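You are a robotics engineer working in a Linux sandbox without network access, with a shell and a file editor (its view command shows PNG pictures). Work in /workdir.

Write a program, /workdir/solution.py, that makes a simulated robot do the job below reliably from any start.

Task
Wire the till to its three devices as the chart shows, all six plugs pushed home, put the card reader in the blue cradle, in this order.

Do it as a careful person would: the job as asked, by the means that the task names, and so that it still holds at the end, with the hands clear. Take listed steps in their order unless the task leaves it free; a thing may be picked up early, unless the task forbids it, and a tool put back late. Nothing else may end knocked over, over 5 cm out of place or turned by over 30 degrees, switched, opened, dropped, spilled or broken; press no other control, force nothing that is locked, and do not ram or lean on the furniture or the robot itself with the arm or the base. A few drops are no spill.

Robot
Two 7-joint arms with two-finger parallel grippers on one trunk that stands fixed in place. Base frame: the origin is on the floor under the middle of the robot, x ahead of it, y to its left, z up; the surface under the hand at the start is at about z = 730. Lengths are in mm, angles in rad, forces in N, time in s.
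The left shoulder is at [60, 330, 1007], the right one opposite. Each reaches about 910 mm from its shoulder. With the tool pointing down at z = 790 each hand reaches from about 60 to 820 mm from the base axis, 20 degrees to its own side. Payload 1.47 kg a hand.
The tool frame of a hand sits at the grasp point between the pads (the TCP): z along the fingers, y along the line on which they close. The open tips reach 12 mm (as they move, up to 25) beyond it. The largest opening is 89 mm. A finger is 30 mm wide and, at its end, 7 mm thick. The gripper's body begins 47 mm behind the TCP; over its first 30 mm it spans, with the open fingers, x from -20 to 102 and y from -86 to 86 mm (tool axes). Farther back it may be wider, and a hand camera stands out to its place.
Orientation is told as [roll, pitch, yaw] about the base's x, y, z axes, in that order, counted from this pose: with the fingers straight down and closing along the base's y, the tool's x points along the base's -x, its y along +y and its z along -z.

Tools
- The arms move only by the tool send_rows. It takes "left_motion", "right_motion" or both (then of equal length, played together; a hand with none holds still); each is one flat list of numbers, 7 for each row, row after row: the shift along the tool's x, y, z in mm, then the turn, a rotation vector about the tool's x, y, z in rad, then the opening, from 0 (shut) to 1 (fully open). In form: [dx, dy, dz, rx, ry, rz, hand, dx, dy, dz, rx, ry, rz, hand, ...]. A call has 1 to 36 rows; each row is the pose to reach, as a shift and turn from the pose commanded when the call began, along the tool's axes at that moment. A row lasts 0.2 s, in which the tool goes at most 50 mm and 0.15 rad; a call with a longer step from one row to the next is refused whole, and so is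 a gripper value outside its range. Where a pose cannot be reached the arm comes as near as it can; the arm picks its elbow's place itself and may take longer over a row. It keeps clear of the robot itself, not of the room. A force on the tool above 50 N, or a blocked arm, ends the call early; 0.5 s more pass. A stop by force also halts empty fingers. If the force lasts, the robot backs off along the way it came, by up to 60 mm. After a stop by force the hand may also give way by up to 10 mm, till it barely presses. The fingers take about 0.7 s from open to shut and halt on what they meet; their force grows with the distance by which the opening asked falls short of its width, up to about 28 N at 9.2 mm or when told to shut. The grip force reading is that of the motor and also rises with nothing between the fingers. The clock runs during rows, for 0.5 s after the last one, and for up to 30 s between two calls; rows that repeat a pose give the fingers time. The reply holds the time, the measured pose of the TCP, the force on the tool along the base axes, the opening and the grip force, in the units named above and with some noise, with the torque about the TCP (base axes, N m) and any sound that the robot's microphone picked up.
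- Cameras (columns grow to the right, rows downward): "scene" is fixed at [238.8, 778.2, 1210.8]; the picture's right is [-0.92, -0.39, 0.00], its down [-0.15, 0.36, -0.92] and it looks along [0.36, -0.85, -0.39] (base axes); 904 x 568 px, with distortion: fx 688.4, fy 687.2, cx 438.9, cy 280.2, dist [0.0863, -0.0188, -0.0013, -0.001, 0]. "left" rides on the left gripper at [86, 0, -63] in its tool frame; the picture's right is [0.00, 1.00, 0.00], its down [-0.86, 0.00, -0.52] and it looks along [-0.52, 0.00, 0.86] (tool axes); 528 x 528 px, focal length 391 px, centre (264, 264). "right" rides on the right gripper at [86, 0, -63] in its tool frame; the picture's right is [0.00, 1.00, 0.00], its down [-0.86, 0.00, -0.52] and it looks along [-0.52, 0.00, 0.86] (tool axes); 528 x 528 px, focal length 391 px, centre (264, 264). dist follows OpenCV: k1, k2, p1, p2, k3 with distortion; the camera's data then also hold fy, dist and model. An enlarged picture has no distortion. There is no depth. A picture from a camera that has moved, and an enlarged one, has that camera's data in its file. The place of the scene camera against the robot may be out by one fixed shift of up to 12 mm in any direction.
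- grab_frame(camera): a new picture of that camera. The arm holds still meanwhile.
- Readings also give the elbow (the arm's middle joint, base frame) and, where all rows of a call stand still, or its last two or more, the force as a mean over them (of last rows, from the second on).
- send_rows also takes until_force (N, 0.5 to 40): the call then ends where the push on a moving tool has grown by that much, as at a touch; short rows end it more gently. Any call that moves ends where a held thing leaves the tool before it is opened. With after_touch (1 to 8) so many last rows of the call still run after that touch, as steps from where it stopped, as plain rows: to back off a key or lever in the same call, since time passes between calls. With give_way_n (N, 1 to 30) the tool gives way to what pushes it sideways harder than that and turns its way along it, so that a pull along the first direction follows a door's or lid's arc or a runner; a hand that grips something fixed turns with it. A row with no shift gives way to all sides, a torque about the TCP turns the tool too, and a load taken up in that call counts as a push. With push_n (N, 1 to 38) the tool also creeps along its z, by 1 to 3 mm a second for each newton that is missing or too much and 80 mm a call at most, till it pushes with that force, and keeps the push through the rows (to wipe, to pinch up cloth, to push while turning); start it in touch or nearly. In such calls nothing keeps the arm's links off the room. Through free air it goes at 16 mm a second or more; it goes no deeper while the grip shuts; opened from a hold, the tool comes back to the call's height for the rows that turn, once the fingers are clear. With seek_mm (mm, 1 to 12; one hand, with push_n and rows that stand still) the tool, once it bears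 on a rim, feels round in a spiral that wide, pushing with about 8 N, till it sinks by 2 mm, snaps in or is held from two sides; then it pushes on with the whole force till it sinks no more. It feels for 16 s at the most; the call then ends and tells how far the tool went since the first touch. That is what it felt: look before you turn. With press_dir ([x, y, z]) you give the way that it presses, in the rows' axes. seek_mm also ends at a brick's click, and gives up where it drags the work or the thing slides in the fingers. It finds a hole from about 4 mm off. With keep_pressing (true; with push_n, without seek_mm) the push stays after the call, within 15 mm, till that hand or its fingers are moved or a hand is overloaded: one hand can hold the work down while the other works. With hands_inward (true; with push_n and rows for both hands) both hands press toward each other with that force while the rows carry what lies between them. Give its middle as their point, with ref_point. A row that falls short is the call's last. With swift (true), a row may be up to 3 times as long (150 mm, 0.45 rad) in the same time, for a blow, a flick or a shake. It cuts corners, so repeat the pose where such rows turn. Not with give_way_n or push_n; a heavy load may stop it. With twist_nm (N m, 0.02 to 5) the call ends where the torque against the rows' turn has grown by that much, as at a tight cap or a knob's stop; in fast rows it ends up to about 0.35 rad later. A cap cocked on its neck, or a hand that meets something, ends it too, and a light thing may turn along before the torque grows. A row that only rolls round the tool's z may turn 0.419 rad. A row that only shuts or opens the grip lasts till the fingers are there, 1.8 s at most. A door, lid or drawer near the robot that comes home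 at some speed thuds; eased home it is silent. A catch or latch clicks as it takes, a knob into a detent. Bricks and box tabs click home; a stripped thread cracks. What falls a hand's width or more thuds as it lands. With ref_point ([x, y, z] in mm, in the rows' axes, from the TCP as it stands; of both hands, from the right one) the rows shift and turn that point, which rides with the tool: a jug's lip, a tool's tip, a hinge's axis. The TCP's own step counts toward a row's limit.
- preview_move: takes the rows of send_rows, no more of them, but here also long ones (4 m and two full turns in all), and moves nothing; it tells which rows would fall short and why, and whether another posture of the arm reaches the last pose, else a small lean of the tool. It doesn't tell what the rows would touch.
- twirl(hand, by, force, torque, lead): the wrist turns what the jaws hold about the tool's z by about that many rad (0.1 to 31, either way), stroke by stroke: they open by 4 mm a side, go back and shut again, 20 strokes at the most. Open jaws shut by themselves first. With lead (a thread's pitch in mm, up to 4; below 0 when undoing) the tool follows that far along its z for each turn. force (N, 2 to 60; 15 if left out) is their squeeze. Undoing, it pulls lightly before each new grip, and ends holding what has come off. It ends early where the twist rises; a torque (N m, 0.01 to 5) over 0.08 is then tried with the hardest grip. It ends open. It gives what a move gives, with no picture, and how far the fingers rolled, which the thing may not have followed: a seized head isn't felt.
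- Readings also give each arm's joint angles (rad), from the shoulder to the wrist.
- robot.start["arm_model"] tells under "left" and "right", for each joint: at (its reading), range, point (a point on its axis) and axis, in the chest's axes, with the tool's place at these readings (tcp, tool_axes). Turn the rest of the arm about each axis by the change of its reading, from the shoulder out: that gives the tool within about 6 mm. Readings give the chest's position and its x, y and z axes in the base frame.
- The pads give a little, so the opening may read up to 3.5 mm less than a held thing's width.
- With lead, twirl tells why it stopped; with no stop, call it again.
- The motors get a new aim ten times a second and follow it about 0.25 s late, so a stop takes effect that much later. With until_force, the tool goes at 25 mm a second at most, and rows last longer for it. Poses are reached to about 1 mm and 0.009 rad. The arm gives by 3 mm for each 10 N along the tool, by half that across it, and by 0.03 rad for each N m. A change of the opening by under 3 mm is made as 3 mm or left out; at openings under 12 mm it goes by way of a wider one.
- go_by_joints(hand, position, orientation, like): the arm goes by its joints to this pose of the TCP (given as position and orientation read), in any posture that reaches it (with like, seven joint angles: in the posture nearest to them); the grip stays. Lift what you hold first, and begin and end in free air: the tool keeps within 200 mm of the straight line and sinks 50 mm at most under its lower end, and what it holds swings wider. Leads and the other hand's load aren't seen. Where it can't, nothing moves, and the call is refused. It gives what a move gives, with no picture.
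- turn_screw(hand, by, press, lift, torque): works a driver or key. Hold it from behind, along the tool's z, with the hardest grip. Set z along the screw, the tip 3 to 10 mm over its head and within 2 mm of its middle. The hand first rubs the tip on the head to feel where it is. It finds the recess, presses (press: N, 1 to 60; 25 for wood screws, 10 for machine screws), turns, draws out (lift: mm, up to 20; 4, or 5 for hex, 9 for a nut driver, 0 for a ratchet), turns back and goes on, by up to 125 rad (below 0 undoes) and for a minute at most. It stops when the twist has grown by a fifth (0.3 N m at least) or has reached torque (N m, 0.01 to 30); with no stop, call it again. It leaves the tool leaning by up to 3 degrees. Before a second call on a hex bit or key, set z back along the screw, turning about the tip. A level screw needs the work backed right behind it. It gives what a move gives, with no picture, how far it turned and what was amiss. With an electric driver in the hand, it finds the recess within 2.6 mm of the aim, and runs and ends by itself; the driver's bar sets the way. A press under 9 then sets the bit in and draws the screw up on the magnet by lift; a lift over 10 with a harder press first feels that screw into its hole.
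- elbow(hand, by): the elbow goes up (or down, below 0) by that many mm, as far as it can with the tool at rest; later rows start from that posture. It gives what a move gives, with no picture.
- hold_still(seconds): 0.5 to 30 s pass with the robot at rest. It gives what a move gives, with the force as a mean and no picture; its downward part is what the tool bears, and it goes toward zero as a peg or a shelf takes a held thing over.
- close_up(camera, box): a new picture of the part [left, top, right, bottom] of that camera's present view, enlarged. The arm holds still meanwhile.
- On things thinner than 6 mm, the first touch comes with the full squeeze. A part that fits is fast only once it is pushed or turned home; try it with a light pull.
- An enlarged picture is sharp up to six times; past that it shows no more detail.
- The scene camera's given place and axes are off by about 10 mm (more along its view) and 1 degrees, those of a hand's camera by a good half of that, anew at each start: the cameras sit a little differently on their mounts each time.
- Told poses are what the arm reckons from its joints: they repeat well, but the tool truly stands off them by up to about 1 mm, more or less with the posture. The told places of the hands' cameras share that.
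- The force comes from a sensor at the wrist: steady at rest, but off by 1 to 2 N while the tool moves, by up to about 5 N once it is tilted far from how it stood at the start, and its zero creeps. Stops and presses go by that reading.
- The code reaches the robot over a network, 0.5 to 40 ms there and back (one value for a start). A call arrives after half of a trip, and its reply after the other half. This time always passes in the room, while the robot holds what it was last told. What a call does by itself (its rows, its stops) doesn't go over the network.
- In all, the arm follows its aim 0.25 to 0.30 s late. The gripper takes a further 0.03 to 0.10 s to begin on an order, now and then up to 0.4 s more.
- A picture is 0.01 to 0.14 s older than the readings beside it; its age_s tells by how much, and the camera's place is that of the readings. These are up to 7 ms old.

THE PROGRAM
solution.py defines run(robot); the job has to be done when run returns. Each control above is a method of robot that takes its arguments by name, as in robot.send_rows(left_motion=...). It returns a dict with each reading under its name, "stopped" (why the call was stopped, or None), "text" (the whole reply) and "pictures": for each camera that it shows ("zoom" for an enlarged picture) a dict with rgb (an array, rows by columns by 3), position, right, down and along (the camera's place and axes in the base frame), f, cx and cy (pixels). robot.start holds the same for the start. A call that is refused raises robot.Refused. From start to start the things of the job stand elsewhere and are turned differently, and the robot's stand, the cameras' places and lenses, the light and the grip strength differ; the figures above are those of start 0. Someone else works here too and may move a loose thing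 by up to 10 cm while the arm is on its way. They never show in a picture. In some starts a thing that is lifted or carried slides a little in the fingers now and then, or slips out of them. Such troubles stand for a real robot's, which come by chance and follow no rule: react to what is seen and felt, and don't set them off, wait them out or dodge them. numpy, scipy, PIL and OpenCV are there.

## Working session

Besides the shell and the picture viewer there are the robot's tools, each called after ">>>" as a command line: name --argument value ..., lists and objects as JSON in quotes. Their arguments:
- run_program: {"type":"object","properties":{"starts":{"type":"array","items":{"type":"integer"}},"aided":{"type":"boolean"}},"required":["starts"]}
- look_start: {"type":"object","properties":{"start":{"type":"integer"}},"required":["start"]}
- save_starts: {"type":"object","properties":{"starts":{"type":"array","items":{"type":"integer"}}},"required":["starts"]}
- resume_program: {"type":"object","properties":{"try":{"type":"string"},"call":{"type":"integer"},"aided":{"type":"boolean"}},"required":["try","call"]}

Start 0 reads:
time_s: 0.0
left_position: [429.9, 171.1, 1027.3]
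left_orientation: [0.0, 0.0, -0.002]
left_ft_force: [0.0, 0.0, 0.0]
left_ft_torque: [0.0, 0.0, 0.0]
left_gripper_width: 88.9
left_grip_force: 0.1
left_joint angles: [0.686, -0.265, -0.25, 2.133, -0.068, 1.265, -2.677]
left_elbow: [47.1, 358.2, 1302.8]
right_position: [405.1, -223.7, 1068.6]
right_orientation: [-0.002, 0.0, 0.0]
right_ft_force: [0.0, 0.0, 0.0]
right_ft_torque: [0.0, 0.0, 0.0]
right_gripper_width: 88.9
right_grip_force: 0.1
right_joint angles: [1.353, -0.627, -0.771, 2.119, -0.424, 1.508, -2.426]
right_elbow: [65.2, -475.9, 1266.0]
chest position: [-0.1, 0.1, 1007.0]
chest axes: [[1.0, 0.0, 0.0], [0.0, 1.0, 0.0], [0.0, 0.0, 1.0]]
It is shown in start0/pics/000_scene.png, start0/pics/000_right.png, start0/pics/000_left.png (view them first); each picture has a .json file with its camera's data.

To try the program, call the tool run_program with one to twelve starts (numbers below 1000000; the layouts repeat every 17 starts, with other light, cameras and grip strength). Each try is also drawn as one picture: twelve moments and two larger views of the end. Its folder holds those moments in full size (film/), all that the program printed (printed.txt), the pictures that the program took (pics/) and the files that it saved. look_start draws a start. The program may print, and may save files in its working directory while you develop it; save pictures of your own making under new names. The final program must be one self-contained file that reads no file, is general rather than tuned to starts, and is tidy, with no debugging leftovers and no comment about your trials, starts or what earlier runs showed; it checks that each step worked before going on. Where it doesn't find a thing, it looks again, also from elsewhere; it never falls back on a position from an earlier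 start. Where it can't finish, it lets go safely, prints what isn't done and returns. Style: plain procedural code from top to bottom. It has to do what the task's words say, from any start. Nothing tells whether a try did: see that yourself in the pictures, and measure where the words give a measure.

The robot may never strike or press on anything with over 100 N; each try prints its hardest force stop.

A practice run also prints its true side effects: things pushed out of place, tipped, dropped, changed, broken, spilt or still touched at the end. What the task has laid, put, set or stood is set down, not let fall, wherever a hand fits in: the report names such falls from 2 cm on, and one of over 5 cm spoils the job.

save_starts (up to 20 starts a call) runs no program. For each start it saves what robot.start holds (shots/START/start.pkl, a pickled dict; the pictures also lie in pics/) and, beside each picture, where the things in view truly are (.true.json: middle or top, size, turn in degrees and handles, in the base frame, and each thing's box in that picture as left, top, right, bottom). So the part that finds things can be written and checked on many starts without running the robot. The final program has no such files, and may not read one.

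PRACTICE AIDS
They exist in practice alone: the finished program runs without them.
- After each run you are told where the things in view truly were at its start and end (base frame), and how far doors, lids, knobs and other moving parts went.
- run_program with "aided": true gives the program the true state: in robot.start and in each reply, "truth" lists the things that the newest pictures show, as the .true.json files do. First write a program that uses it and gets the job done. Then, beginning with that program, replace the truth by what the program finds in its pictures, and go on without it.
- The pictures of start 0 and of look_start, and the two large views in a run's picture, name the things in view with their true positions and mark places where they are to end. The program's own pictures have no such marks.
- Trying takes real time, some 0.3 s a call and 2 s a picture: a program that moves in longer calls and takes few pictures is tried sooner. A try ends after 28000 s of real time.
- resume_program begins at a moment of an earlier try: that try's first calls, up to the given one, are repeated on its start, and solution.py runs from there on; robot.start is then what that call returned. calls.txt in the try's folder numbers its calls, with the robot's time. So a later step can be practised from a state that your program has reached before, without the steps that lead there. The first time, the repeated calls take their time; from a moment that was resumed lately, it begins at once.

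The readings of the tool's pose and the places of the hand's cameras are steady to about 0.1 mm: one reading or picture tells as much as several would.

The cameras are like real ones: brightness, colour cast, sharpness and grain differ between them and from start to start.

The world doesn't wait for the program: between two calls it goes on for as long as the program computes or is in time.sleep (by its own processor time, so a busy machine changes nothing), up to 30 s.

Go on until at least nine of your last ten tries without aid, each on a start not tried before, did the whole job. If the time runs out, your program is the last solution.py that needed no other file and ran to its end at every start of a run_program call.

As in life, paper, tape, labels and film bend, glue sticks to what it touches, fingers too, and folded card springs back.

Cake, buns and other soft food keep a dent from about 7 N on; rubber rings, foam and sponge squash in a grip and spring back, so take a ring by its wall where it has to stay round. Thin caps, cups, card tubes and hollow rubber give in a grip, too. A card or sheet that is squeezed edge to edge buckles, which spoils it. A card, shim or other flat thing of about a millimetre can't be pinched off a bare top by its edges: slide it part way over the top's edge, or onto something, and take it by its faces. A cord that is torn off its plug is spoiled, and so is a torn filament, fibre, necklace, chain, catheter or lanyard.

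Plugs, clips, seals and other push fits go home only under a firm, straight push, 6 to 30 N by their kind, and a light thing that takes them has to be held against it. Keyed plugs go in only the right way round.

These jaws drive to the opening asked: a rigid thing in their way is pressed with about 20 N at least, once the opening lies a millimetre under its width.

```bash
cd /workdir; ls -laR . | head -50; cat start0/pics/*.json; nproc; free -g; python3 -c "import cv2, scipy, numpy; print(cv2.__version__, scipy.__version__, numpy.__version__)"; python3 --version
```

```text
.:
total 16
drwxr-xr-x  4 agent agent 4096 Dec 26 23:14 .
drwxr-xr-x 22 root  root  4096 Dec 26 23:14 ..
drwxr-xr-x  2 agent agent 4096 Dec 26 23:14 pics
drwxr-xr-x  3 agent agent 4096 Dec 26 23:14 start0

./pics:
total 8
drwxr-xr-x 2 agent agent 4096 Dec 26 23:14 .
drwxr-xr-x 4 agent agent 4096 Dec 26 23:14 ..

./start0:
total 12
drwxr-xr-x 3 agent agent 4096 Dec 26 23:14 .
drwxr-xr-x 4 agent agent 4096 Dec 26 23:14 ..
drwxr-xr-x 2 agent agent 4096 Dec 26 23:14 pics

./start0/pics:
total 1308
drwxr-xr-x 2 agent agent   4096 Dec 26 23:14 .
drwxr-xr-x 3 agent agent   4096 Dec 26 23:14 ..
-rw-r--r-- 1 agent agent    193 Jan  1  1970 000_left.json
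-rw-r--r-- 1 agent agent 296179 Jan  1  1970 000_left.png
-rw-r--r-- 1 agent agent    194 Jan  1  1970 000_right.json
-rw-r--r-- 1 agent agent 382515 Jan  1  1970 000_right.png
-rw-r--r-- 1 agent agent    274 Jan  1  1970 000_scene.json
-rw-r--r-- 1 agent agent 632577 Jan  1  1970 000_scene.png
{"position": [343.2, 171.6, 1090.8], "right": [0.0009, 1.0, 0.0009], "down": [0.8556, -0.0013, 0.5177], "along": [0.5177, 0.0003, -0.8556], "f": 391.0, "cx": 264.0, "cy": 264.0, "age_s": 0.034}{"position": [318.3, -224.0, 1131.8], "right": [-0.0004, 1.0, -0.0014], "down": [0.8556, 0.001, 0.5177], "along": [0.5177, -0.001, -0.8556], "f": 391.0, "cx": 264.0, "cy": 264.0, "age_s": 0.044}{"position": [238.8, 778.2, 1210.8], "right": [-0.9202, -0.3915, 0.0], "down": [-0.153, 0.3596, -0.9205], "along": [0.3604, -0.847, -0.3908], "f": 688.4, "cx": 438.9, "cy": 280.2, "fy": 687.2, "dist": [0.0863, -0.0188, -0.0013, -0.001, 0], "model": "radial", "age_s": 0.115}2
               total        used        free      shared  buff/cache   available
Mem:               3           0           3           0           0           3
Swap:              0           0           0
4.12.0 1.16.1 2.3.5
Python 3.13.15
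```

View /workdir/start0/pics/000_scene.png

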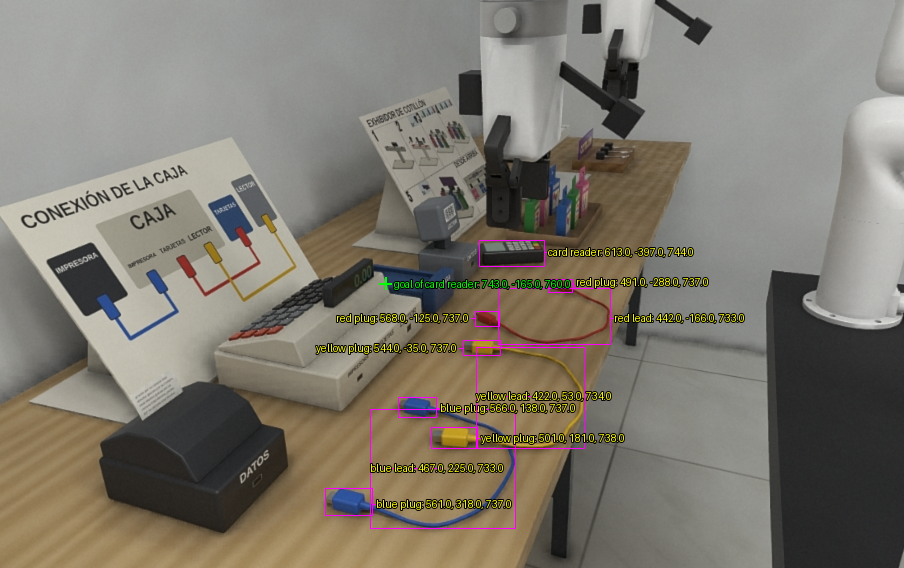

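View /workdir/start0/pics/000_right.png

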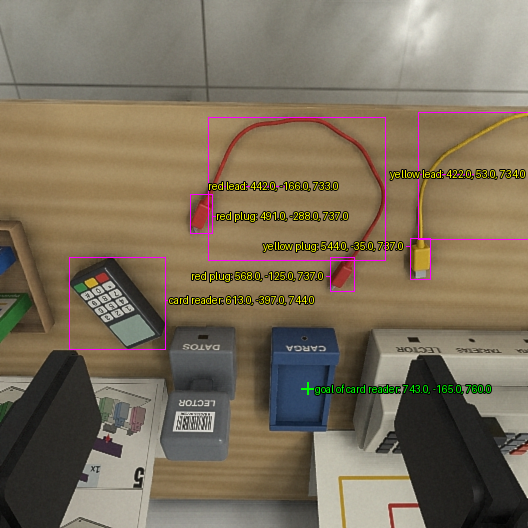

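View /workdir/start0/pics/000_left.png

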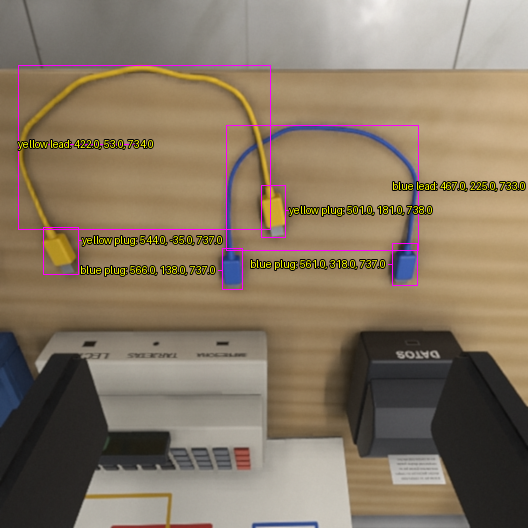

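>>> save_starts --starts '[0,1,2,3,4,5,6,7,8,9,10,11,12,13,14,15,16]'

```text
shots/0: start.pkl, pics/000_scene.true.json, pics/000_right.true.json, pics/000_left.true.json
shots/1: start.pkl, pics/000_scene.true.json, pics/000_right.true.json, pics/000_left.true.json
shots/2: start.pkl, pics/000_scene.true.json, pics/000_right.true.json, pics/000_left.true.json
shots/3: start.pkl, pics/000_scene.true.json, pics/000_right.true.json, pics/000_left.true.json
shots/4: start.pkl, pics/000_scene.true.json, pics/000_right.true.json, pics/000_left.true.json
shots/5: start.pkl, pics/000_scene.true.json, pics/000_right.true.json, pics/000_left.true.json
shots/6: start.pkl, pics/000_scene.true.json, pics/000_right.true.json, pics/000_left.true.json
shots/7: start.pkl, pics/000_scene.true.json, pics/000_right.true.json, pics/000_left.true.json
shots/8: start.pkl, pics/000_scene.true.json, pics/000_right.true.json, pics/000_left.true.json
shots/9: start.pkl, pics/000_scene.true.json, pics/000_right.true.json, pics/000_left.true.json
shots/10: start.pkl, pics/000_scene.true.json, pics/000_right.true.json, pics/000_left.true.json
shots/11: start.pkl, pics/000_scene.true.json, pics/000_right.true.json, pics/000_left.true.json
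shots/12: start.pkl, pics/000_scene.true.json, pics/000_right.true.json, pics/000_left.true.json
shots/13: start.pkl, pics/000_scene.true.json, pics/000_right.true.json, pics/000_left.true.json
shots/14: start.pkl, pics/000_scene.true.json, pics/000_right.true.json, pics/000_left.true.json
shots/15: start.pkl, pics/000_scene.true.json, pics/000_right.true.json, pics/000_left.true.json
shots/16: start.pkl, pics/000_scene.true.json, pics/000_right.true.json, pics/000_left.true.json
```

```bash
cd /workdir; ls shots/0 shots/0/pics; for c in scene left right; do cat shots/0/pics/000_$c.true.json; echo; done; python3 -c "
import pickle
d=pickle.load(open('shots/0/start.pkl','rb'))
for k,v in d.items():
    if k=='pictures':
        for c,p in v.items(): print(c,{a:(b if a!='rgb' else b.shape) for a,b in p.items()})
    else: print(k,repr(v))
"
```

```text
shots/0:
pics
start.pkl

shots/0/pics:
000_left.json
000_left.png
000_left.true.json
000_right.json
000_right.png
000_right.true.json
000_scene.json
000_scene.png
000_scene.true.json
{"time_s": 0.0, "things": [{"name": "blue lead", "centre": [467.0, 225.0, 733.0], "corners": [[538.0, 318.0, 737.0], [455.0, 303.0, 732.0], [447.0, 154.0, 732.0], [544.0, 138.0, 737.0]], "top_z": 738.0, "box": [370, 409, 515, 528]}, {"name": "blue plug", "centre": [561.0, 318.0, 737.0], "size": [19.0, 15.0, 49.0], "yaw": -88.0, "tilt": 90, "foot_top_z": [730.0, 745.0], "box": [325, 488, 372, 515]}, {"name": "blue plug", "centre": [566.0, 138.0, 737.0], "size": [19.0, 15.0, 49.0], "yaw": -88.0, "tilt": 90, "foot_top_z": [730.0, 745.0], "box": [398, 397, 436, 417]}, {"name": "yellow lead", "centre": [422.0, 53.0, 734.0], "corners": [[477.0, 176.0, 739.0], [392.0, 145.0, 734.0], [428.0, -37.0, 732.0], [520.0, -40.0, 737.0]], "top_z": 739.0, "box":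 [476, 347, 584, 448]}, {"name": "yellow plug", "centre": [501.0, 181.0, 738.0], "size": [19.0, 15.0, 53.0], "yaw": -79.0, "tilt": 88, "foot_top_z": [729.0, 747.0], "box": [431, 427, 477, 448]}, {"name": "yellow plug", "centre": [544.0, -35.0, 737.0], "size": [19.0, 15.0, 53.0], "yaw": -79.0, "tilt": 90, "foot_top_z": [730.0, 745.0], "box": [463, 340, 500, 355]}, {"name": "red lead", "centre": [442.0, -166.0, 733.0], "corners": [[461.0, -92.0, 732.0], [397.0, -229.0, 732.0], [471.0, -279.0, 737.0], [547.0, -116.0, 737.0]], "top_z": 738.0, "box": [498, 288, 610, 344]}, {"name": "red plug", "centre": [568.0, -125.0, 737.0], "size": [15.0, 15.0, 50.0], "yaw": -115.0, "tilt": 90, "foot_top_z": [730.0, 745.0], "box": [475, 311, 499, 326]}, {"name": "red plug", "centre": [491.0, -288.0, 737.0], "size": [15.0, 15.0, 50.0], "yaw": -115.0, "tilt": 90, "foot_top_z": [730.0, 745.0], "box": [548, 279, 572, 292]}, {"name": "card reader", "centre": [613.0, -397.0, 744.0], "size": [56.0, 118.0, 28.0], "yaw": -63.0, "tilt": 0, "foot_top_z": [730.0, 758.0], "box": [479, 240, 544, 266]}, {"name": "blue cradle", "top": [743.0, -165.0, 760.0], "size": [66.0, 132.0], "yaw": -90.0}]}
{"time_s": 0.0, "things": [{"name": "blue lead", "centre": [467.0, 225.0, 733.0], "corners": [[538.0, 318.0, 737.0], [455.0, 303.0, 732.0], [447.0, 154.0, 732.0], [544.0, 138.0, 737.0]], "top_z": 738.0, "box": [226, 125, 418, 250]}, {"name": "blue plug", "centre": [561.0, 318.0, 737.0], "size": [19.0, 15.0, 49.0], "yaw": -88.0, "tilt": 90, "foot_top_z": [730.0, 745.0], "box": [392, 243, 417, 285]}, {"name": "blue plug", "centre": [566.0, 138.0, 737.0], "size": [19.0, 15.0, 49.0], "yaw": -88.0, "tilt": 90, "foot_top_z": [730.0, 745.0], "box": [222, 248, 242, 289]}, {"name": "yellow lead", "centre": [422.0, 53.0, 734.0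], "corners": [[477.0, 176.0, 739.0], [392.0, 145.0, 734.0], [428.0, -37.0, 732.0], [520.0, -40.0, 737.0]], "top_z": 739.0, "box": [18, 65, 270, 229]}, {"name": "yellow plug", "centre": [501.0, 181.0, 738.0], "size": [19.0, 15.0, 53.0], "yaw": -79.0, "tilt": 88, "foot_top_z": [729.0, 747.0], "box": [261, 185, 285, 237]}, {"name": "yellow plug", "centre": [544.0, -35.0, 737.0], "size": [19.0, 15.0, 53.0], "yaw": -79.0, "tilt": 90, "foot_top_z": [730.0, 745.0], "box": [43, 227, 78, 274]}, {"name": "red lead", "centre": [442.0, -166.0, 733.0], "corners": [[461.0, -92.0, 732.0], [397.0, -229.0, 732.0], [471.0, -279.0, 737.0], [547.0, -116.0, 737.0]], "top_z": 738.0}, {"name": "red plug", "centre": [568.0, -125.0, 737.0], "size": [15.0, 15.0, 50.0], "yaw": -115.0, "tilt": 90, "foot_top_z": [730.0, 745.0]}, {"name": "red plug", "centre": [491.0, -288.0, 737.0], "size": [15.0, 15.0, 50.0], "yaw": -115.0, "tilt": 90, "foot_top_z": [730.0, 745.0]}, {"name": "card reader", "centre": [613.0, -397.0, 744.0], "size": [56.0, 118.0, 28.0], "yaw": -63.0, "tilt": 0, "foot_top_z": [730.0, 758.0]}, {"name": "blue cradle", "top": [743.0, -165.0, 760.0], "size": [66.0, 132.0], "yaw": -90.0}]}
{"time_s": 0.0, "things": [{"name": "blue lead", "centre": [467.0, 225.0, 733.0], "corners": [[538.0, 318.0, 737.0], [455.0, 303.0, 732.0], [447.0, 154.0, 732.0], [544.0, 138.0, 737.0]], "top_z": 738.0}, {"name": "blue plug", "centre": [561.0, 318.0, 737.0], "size": [19.0, 15.0, 49.0], "yaw": -88.0, "tilt": 90, "foot_top_z": [730.0, 745.0]}, {"name": "blue plug", "centre": [566.0, 138.0, 737.0], "size": [19.0, 15.0, 49.0], "yaw": -88.0, "tilt": 90, "foot_top_z": [730.0, 745.0]}, {"name": "yellow lead", "centre": [422.0, 53.0, 734.0], "corners": [[477.0, 176.0, 739.0], [392.0, 145.0, 734.0], [428.0, -37.0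, 732.0], [520.0, -40.0, 737.0]], "top_z": 739.0, "box": [418, 112, 528, 239]}, {"name": "yellow plug", "centre": [501.0, 181.0, 738.0], "size": [19.0, 15.0, 53.0], "yaw": -79.0, "tilt": 88, "foot_top_z": [729.0, 747.0]}, {"name": "yellow plug", "centre": [544.0, -35.0, 737.0], "size": [19.0, 15.0, 53.0], "yaw": -79.0, "tilt": 90, "foot_top_z": [730.0, 745.0], "box": [410, 238, 430, 279]}, {"name": "red lead", "centre": [442.0, -166.0, 733.0], "corners": [[461.0, -92.0, 732.0], [397.0, -229.0, 732.0], [471.0, -279.0, 737.0], [547.0, -116.0, 737.0]], "top_z": 738.0, "box": [208, 117, 385, 260]}, {"name": "red plug", "centre": [568.0, -125.0, 737.0], "size": [15.0, 15.0, 50.0], "yaw": -115.0, "tilt": 90, "foot_top_z": [730.0, 745.0], "box": [330, 257, 354, 291]}, {"name": "red plug", "centre": [491.0, -288.0, 737.0], "size": [15.0, 15.0, 50.0], "yaw": -115.0, "tilt": 90, "foot_top_z": [730.0, 745.0], "box": [190, 194, 212, 233]}, {"name": "card reader", "centre": [613.0, -397.0, 744.0], "size": [56.0, 118.0, 28.0], "yaw": -63.0, "tilt": 0, "foot_top_z": [730.0, 758.0], "box": [69, 257, 165, 349]}, {"name": "blue cradle", "top": [743.0, -165.0, 760.0], "size": [66.0, 132.0], "yaw": -90.0}]}
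stopped None
text 'time_s: 0.0\nleft_position: [429.9, 171.1, 1027.3]\nleft_orientation: [0.0, 0.0, -0.002]\nleft_ft_force: [0.0, 0.0, 0.0]\nleft_ft_torque: [0.0, 0.0, 0.0]\nleft_gripper_width: 88.9\nleft_grip_force: 0.1\nleft_joint angles: [0.686, -0.265, -0.25, 2.133, -0.068, 1.265, -2.677]\nleft_elbow: [47.1, 358.2, 1302.8]\nright_position: [405.1, -223.7, 1068.6]\nright_orientation: [-0.002, 0.0, 0.0]\nright_ft_force: [0.0, 0.0, 0.0]\nright_ft_torque: [0.0, 0.0, 0.0]\nright_gripper_width: 88.9\nright_grip_force: 0.1\nright_joint angles: [1.353, -0.627, -0.771, 2.119, -0.424, 1.508, -2.426]\nright_elbow: [65.2, -475.9, 1266.0]\nchest position: [-0.1, 0.1, 1007.0]\nchest axes: [[1.0, 0.0, 0.0], [0.0, 1.0, 0.0], [0.0, 0.0, 1.0]]'
time_s 0.0
left_position [429.9, 171.1, 1027.3]
left_orientation [0.0, 0.0, -0.002]
left_ft_force [0.0, 0.0, 0.0]
left_ft_torque [0.0, 0.0, 0.0]
left_gripper_width 88.9
left_grip_force 0.1
left_joint angles [0.686, -0.265, -0.25, 2.133, -0.068, 1.265, -2.677]
left_elbow [47.1, 358.2, 1302.8]
right_position [405.1, -223.7, 1068.6]
right_orientation [-0.002, 0.0, 0.0]
right_ft_force [0.0, 0.0, 0.0]
right_ft_torque [0.0, 0.0, 0.0]
right_gripper_width 88.9
right_grip_force 0.1
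right_joint angles [1.353, -0.627, -0.771, 2.119, -0.424, 1.508, -2.426]
right_elbow [65.2, -475.9, 1266.0]
chest position [-0.1, 0.1, 1007.0]
chest axes [[1.0, 0.0, 0.0], [0.0, 1.0, 0.0], [0.0, 0.0, 1.0]]
scene {'position': array([ 238.8,  778.2, 1210.8]), 'right': array([-0.9202, -0.3915,  0.    ]), 'down': array([-0.153 ,  0.3596, -0.9205]), 'along': array([ 0.3604, -0.847 , -0.3908]), 'f': 688.4, 'cx': 438.9, 'cy': 280.2, 'fy': 687.2, 'dist': array([ 0.0863, -0.0188, -0.0013, -0.001 ,  0.    ]), 'model': 'radial', 'age_s': 0.115, 'rgb': (568, 904, 3)}
right {'position': array([ 318.3, -224. , 1131.8]), 'right': array([-4.0e-04,  1.0e+00, -1.4e-03]), 'down': array([0.8556, 0.001 , 0.5177]), 'along': array([ 0.5177, -0.001 , -0.8556]), 'f': 391.0, 'cx': 264.0, 'cy': 264.0, 'age_s': 0.044, 'rgb': (528, 528, 3)}
left {'position': array([ 343.2,  171.6, 1090.8]), 'right': array([9.e-04, 1.e+00, 9.e-04]), 'down': array([ 0.8556, -0.0013,  0.5177]), 'along': array([ 5.177e-01,  3.000e-04, -8.556e-01]), 'f': 391.0, 'cx': 264.0, 'cy': 264.0, 'age_s': 0.034, 'rgb': (528, 528, 3)}
arm_model {'left': {'at': [0.68679, -0.26494, -0.24993, 2.13349, -0.06842, 1.26589, -2.67734], 'range': [[-3.05433, 3.05433], [-2.02458, 2.05949], [-3.05433, 3.05433], [-0.05236, 3.15905], [-3.05433, 3.05433], [-1.65806, 3.10669], [-3.05433, 3.05433]], 'point': [[60.0, 330.0, 0.0], [60.0, 330.0, 0.0], [0.7, 378.7, 282.8], [46.8, 357.6, 296.1], [361.9, 205.2, 267.0], [361.9, 205.2, 267.0], [429.8, 171.1, 170.0]], 'axis': [[0.0, 0.0, -1.0], [0.634, 0.7733, 0.0], [0.2026, -0.1661, -0.9651], [0.4297, 0.9007, -0.0648], [-0.8524, 0.4282, 0.3002], [0.449, 0.8935, 0.0004], [-0.0001, -0.0004, 1.0]], 'slides': [False, False, False, False, False, False, False], 'tcp': [429.8, 171.2, 20.2], 'tool_axes': [[-1.0, 0.0015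, -0.0001], [0.0015, 1.0, 0.0004], [0.0001, 0.0004, -1.0]]}, 'right': {'at': [1.35315, -0.62727, -0.77109, 2.11918, -0.42377, 1.50884, -2.42671], 'range': [[-3.05433, 3.05433], [-2.02458, 2.05949], [-3.05433, 3.05433], [-0.05236, 3.15905], [-3.05433, 3.05433], [-1.65806, 3.10669], [-3.05433, 3.05433]], 'point': [[60.0, -330.0, 0.0], [60.0, -330.0, 0.0], [22.9, -497.9, 237.2], [65.2, -476.0, 259.3], [347.5, -273.1, 308.3], [347.5, -273.1, 308.3], [405.0, -223.5, 211.3]], 'axis': [[0.0, 0.0, 1.0], [-0.9764, 0.216, 0.0], [-0.1267, -0.573, 0.8097], [-0.5783, 0.7059, 0.409], [0.7538, 0.6541, -0.0629], [-0.6554, 0.7553, -0.0015], [0.0003, -0.0018, -1.0]], 'slides': [False, False, False, False, False, False, False], 'tcp': [405.0, -223.7, 61.5], 'tool_axes': [[-1.0, 0.0002, -0.0003], [0.0002, 1.0, -0.0018], [0.0003, -0.0018, -1.0]]}}
```

```bash
cd /workdir; mkdir -p v; cat > mont.py <<'E'
import pickle,sys,cv2,numpy as np
def load(s): return pickle.load(open(f'shots/{s}/start.pkl','rb'))
if __name__=='__main__':
    ss=[int(a) for a in sys.argv[2:]]
    rows=[]
    for s in ss:
        d=load(s); P=d['pictures']
        sc=P['scene']['rgb']; sc=cv2.resize(sc,(int(904*528/568),528))
        l=P['left']['rgb'][::-1,::-1]; r=P['right']['rgb'][::-1,::-1]
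        row=np.hstack([sc,l,r]).copy()
        cv2.putText(row,str(s),(5,30),0,1,(255,0,0),2)
        rows.append(row)
    cv2.imwrite(sys.argv[1],np.vstack(rows)[:,:,::-1])
E
python3 mont.py v/a.png 0 1 2; python3 mont.py v/b.png 3 4 5; python3 mont.py v/c.png 6 7 8;python3 mont.py v/d.png 9 10 11;python3 mont.py v/e.png 12 13 14;python3 mont.py v/f.png 15 16
```

```text
(no output)
```

View /workdir/v/a.png

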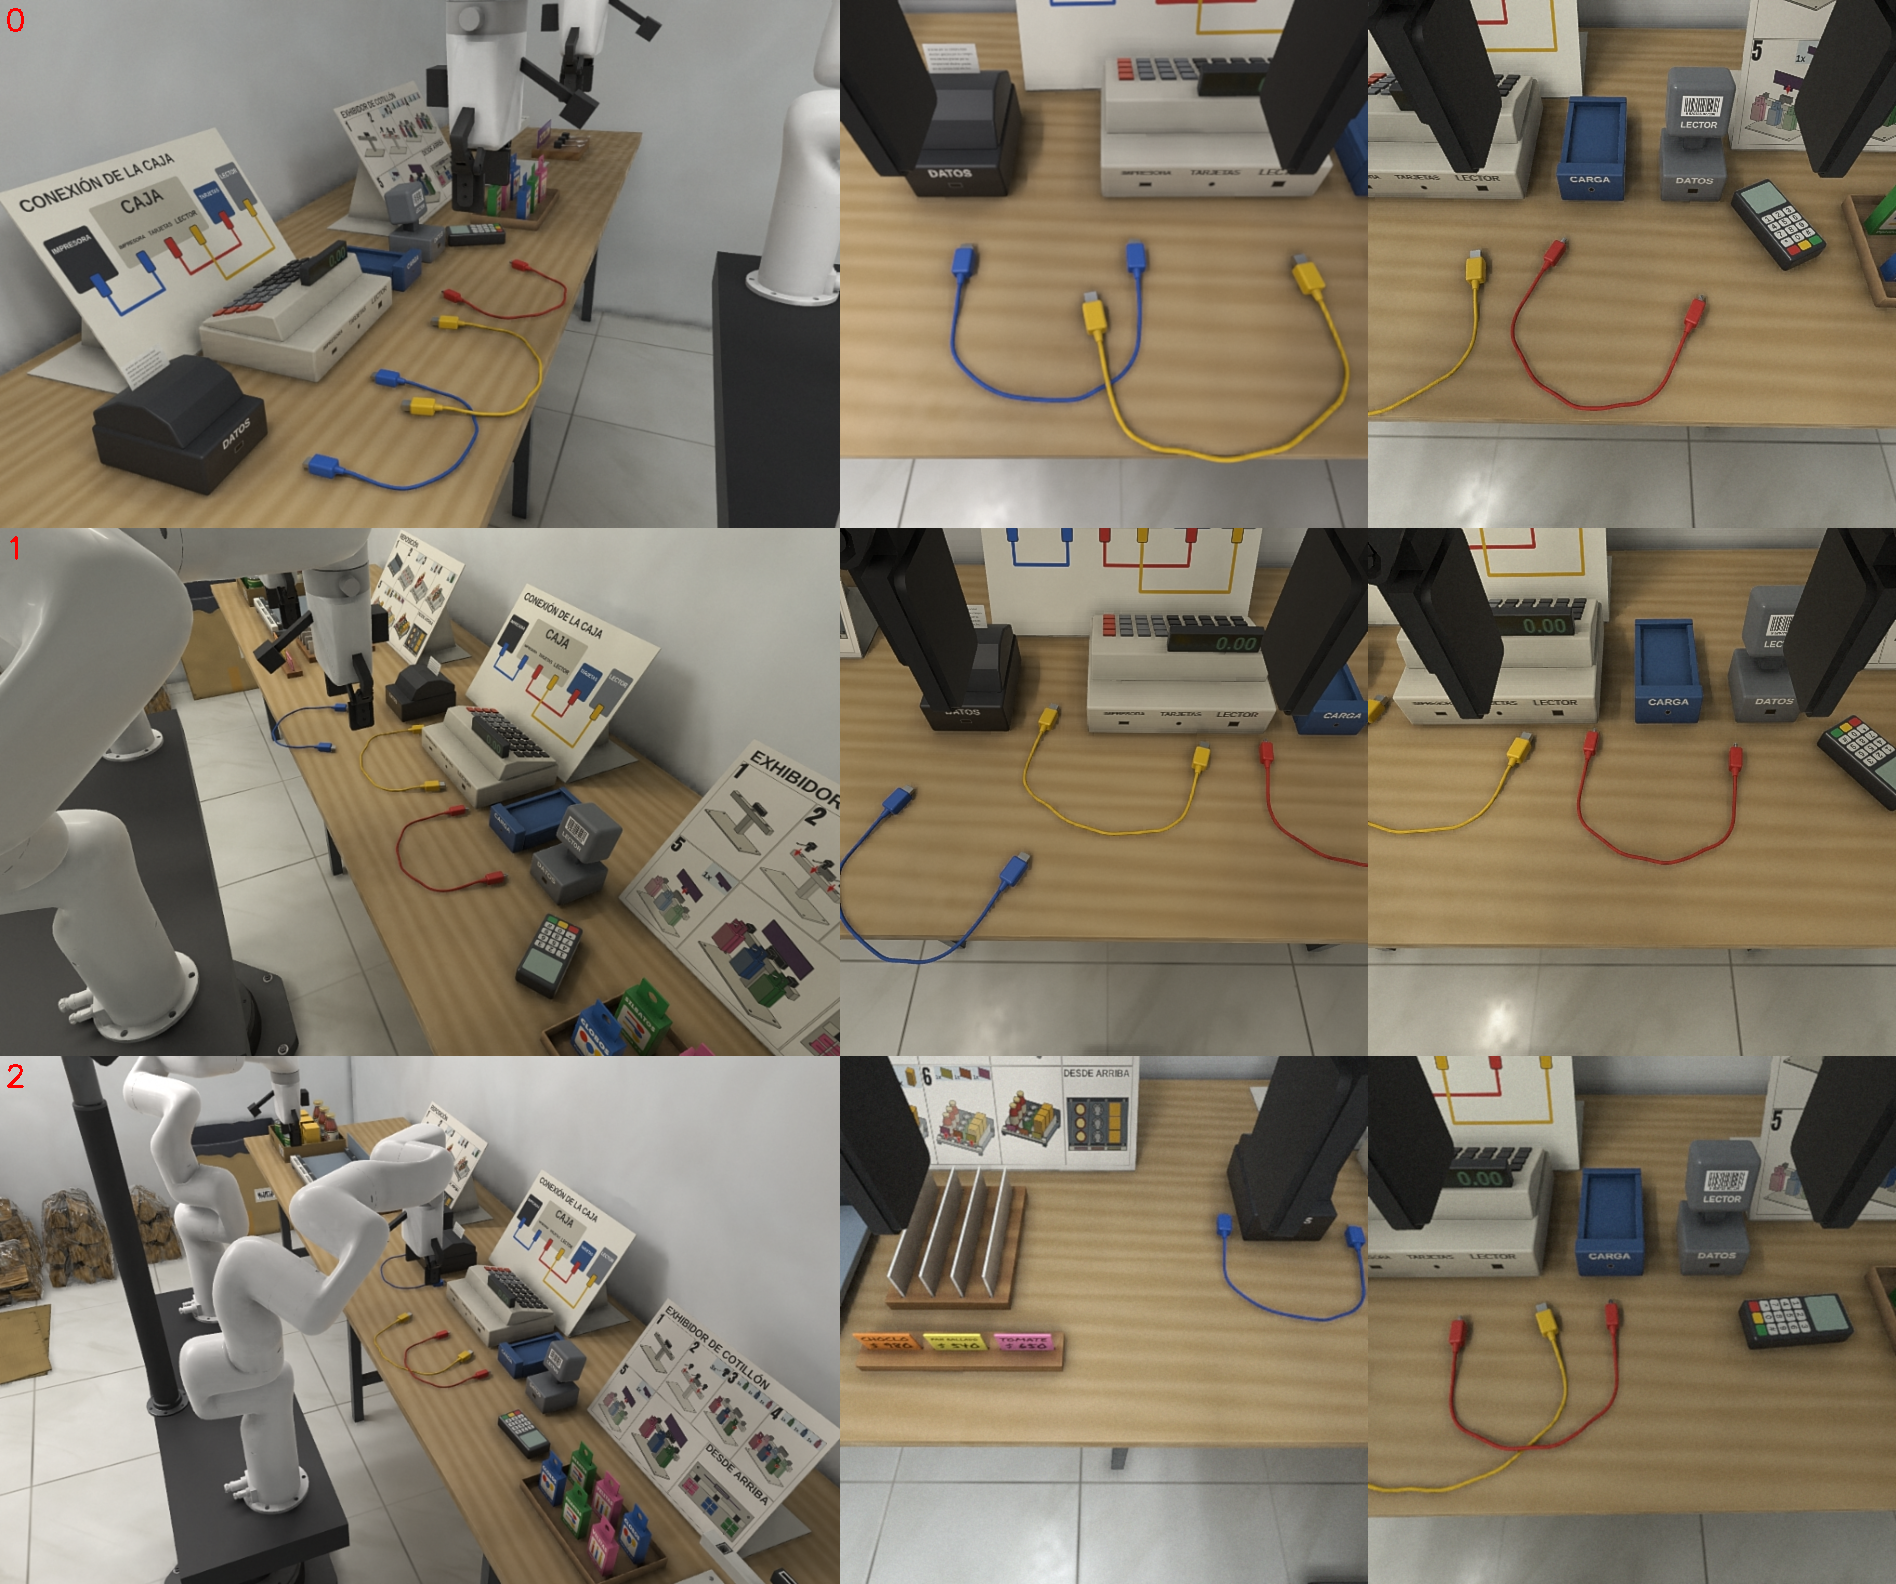

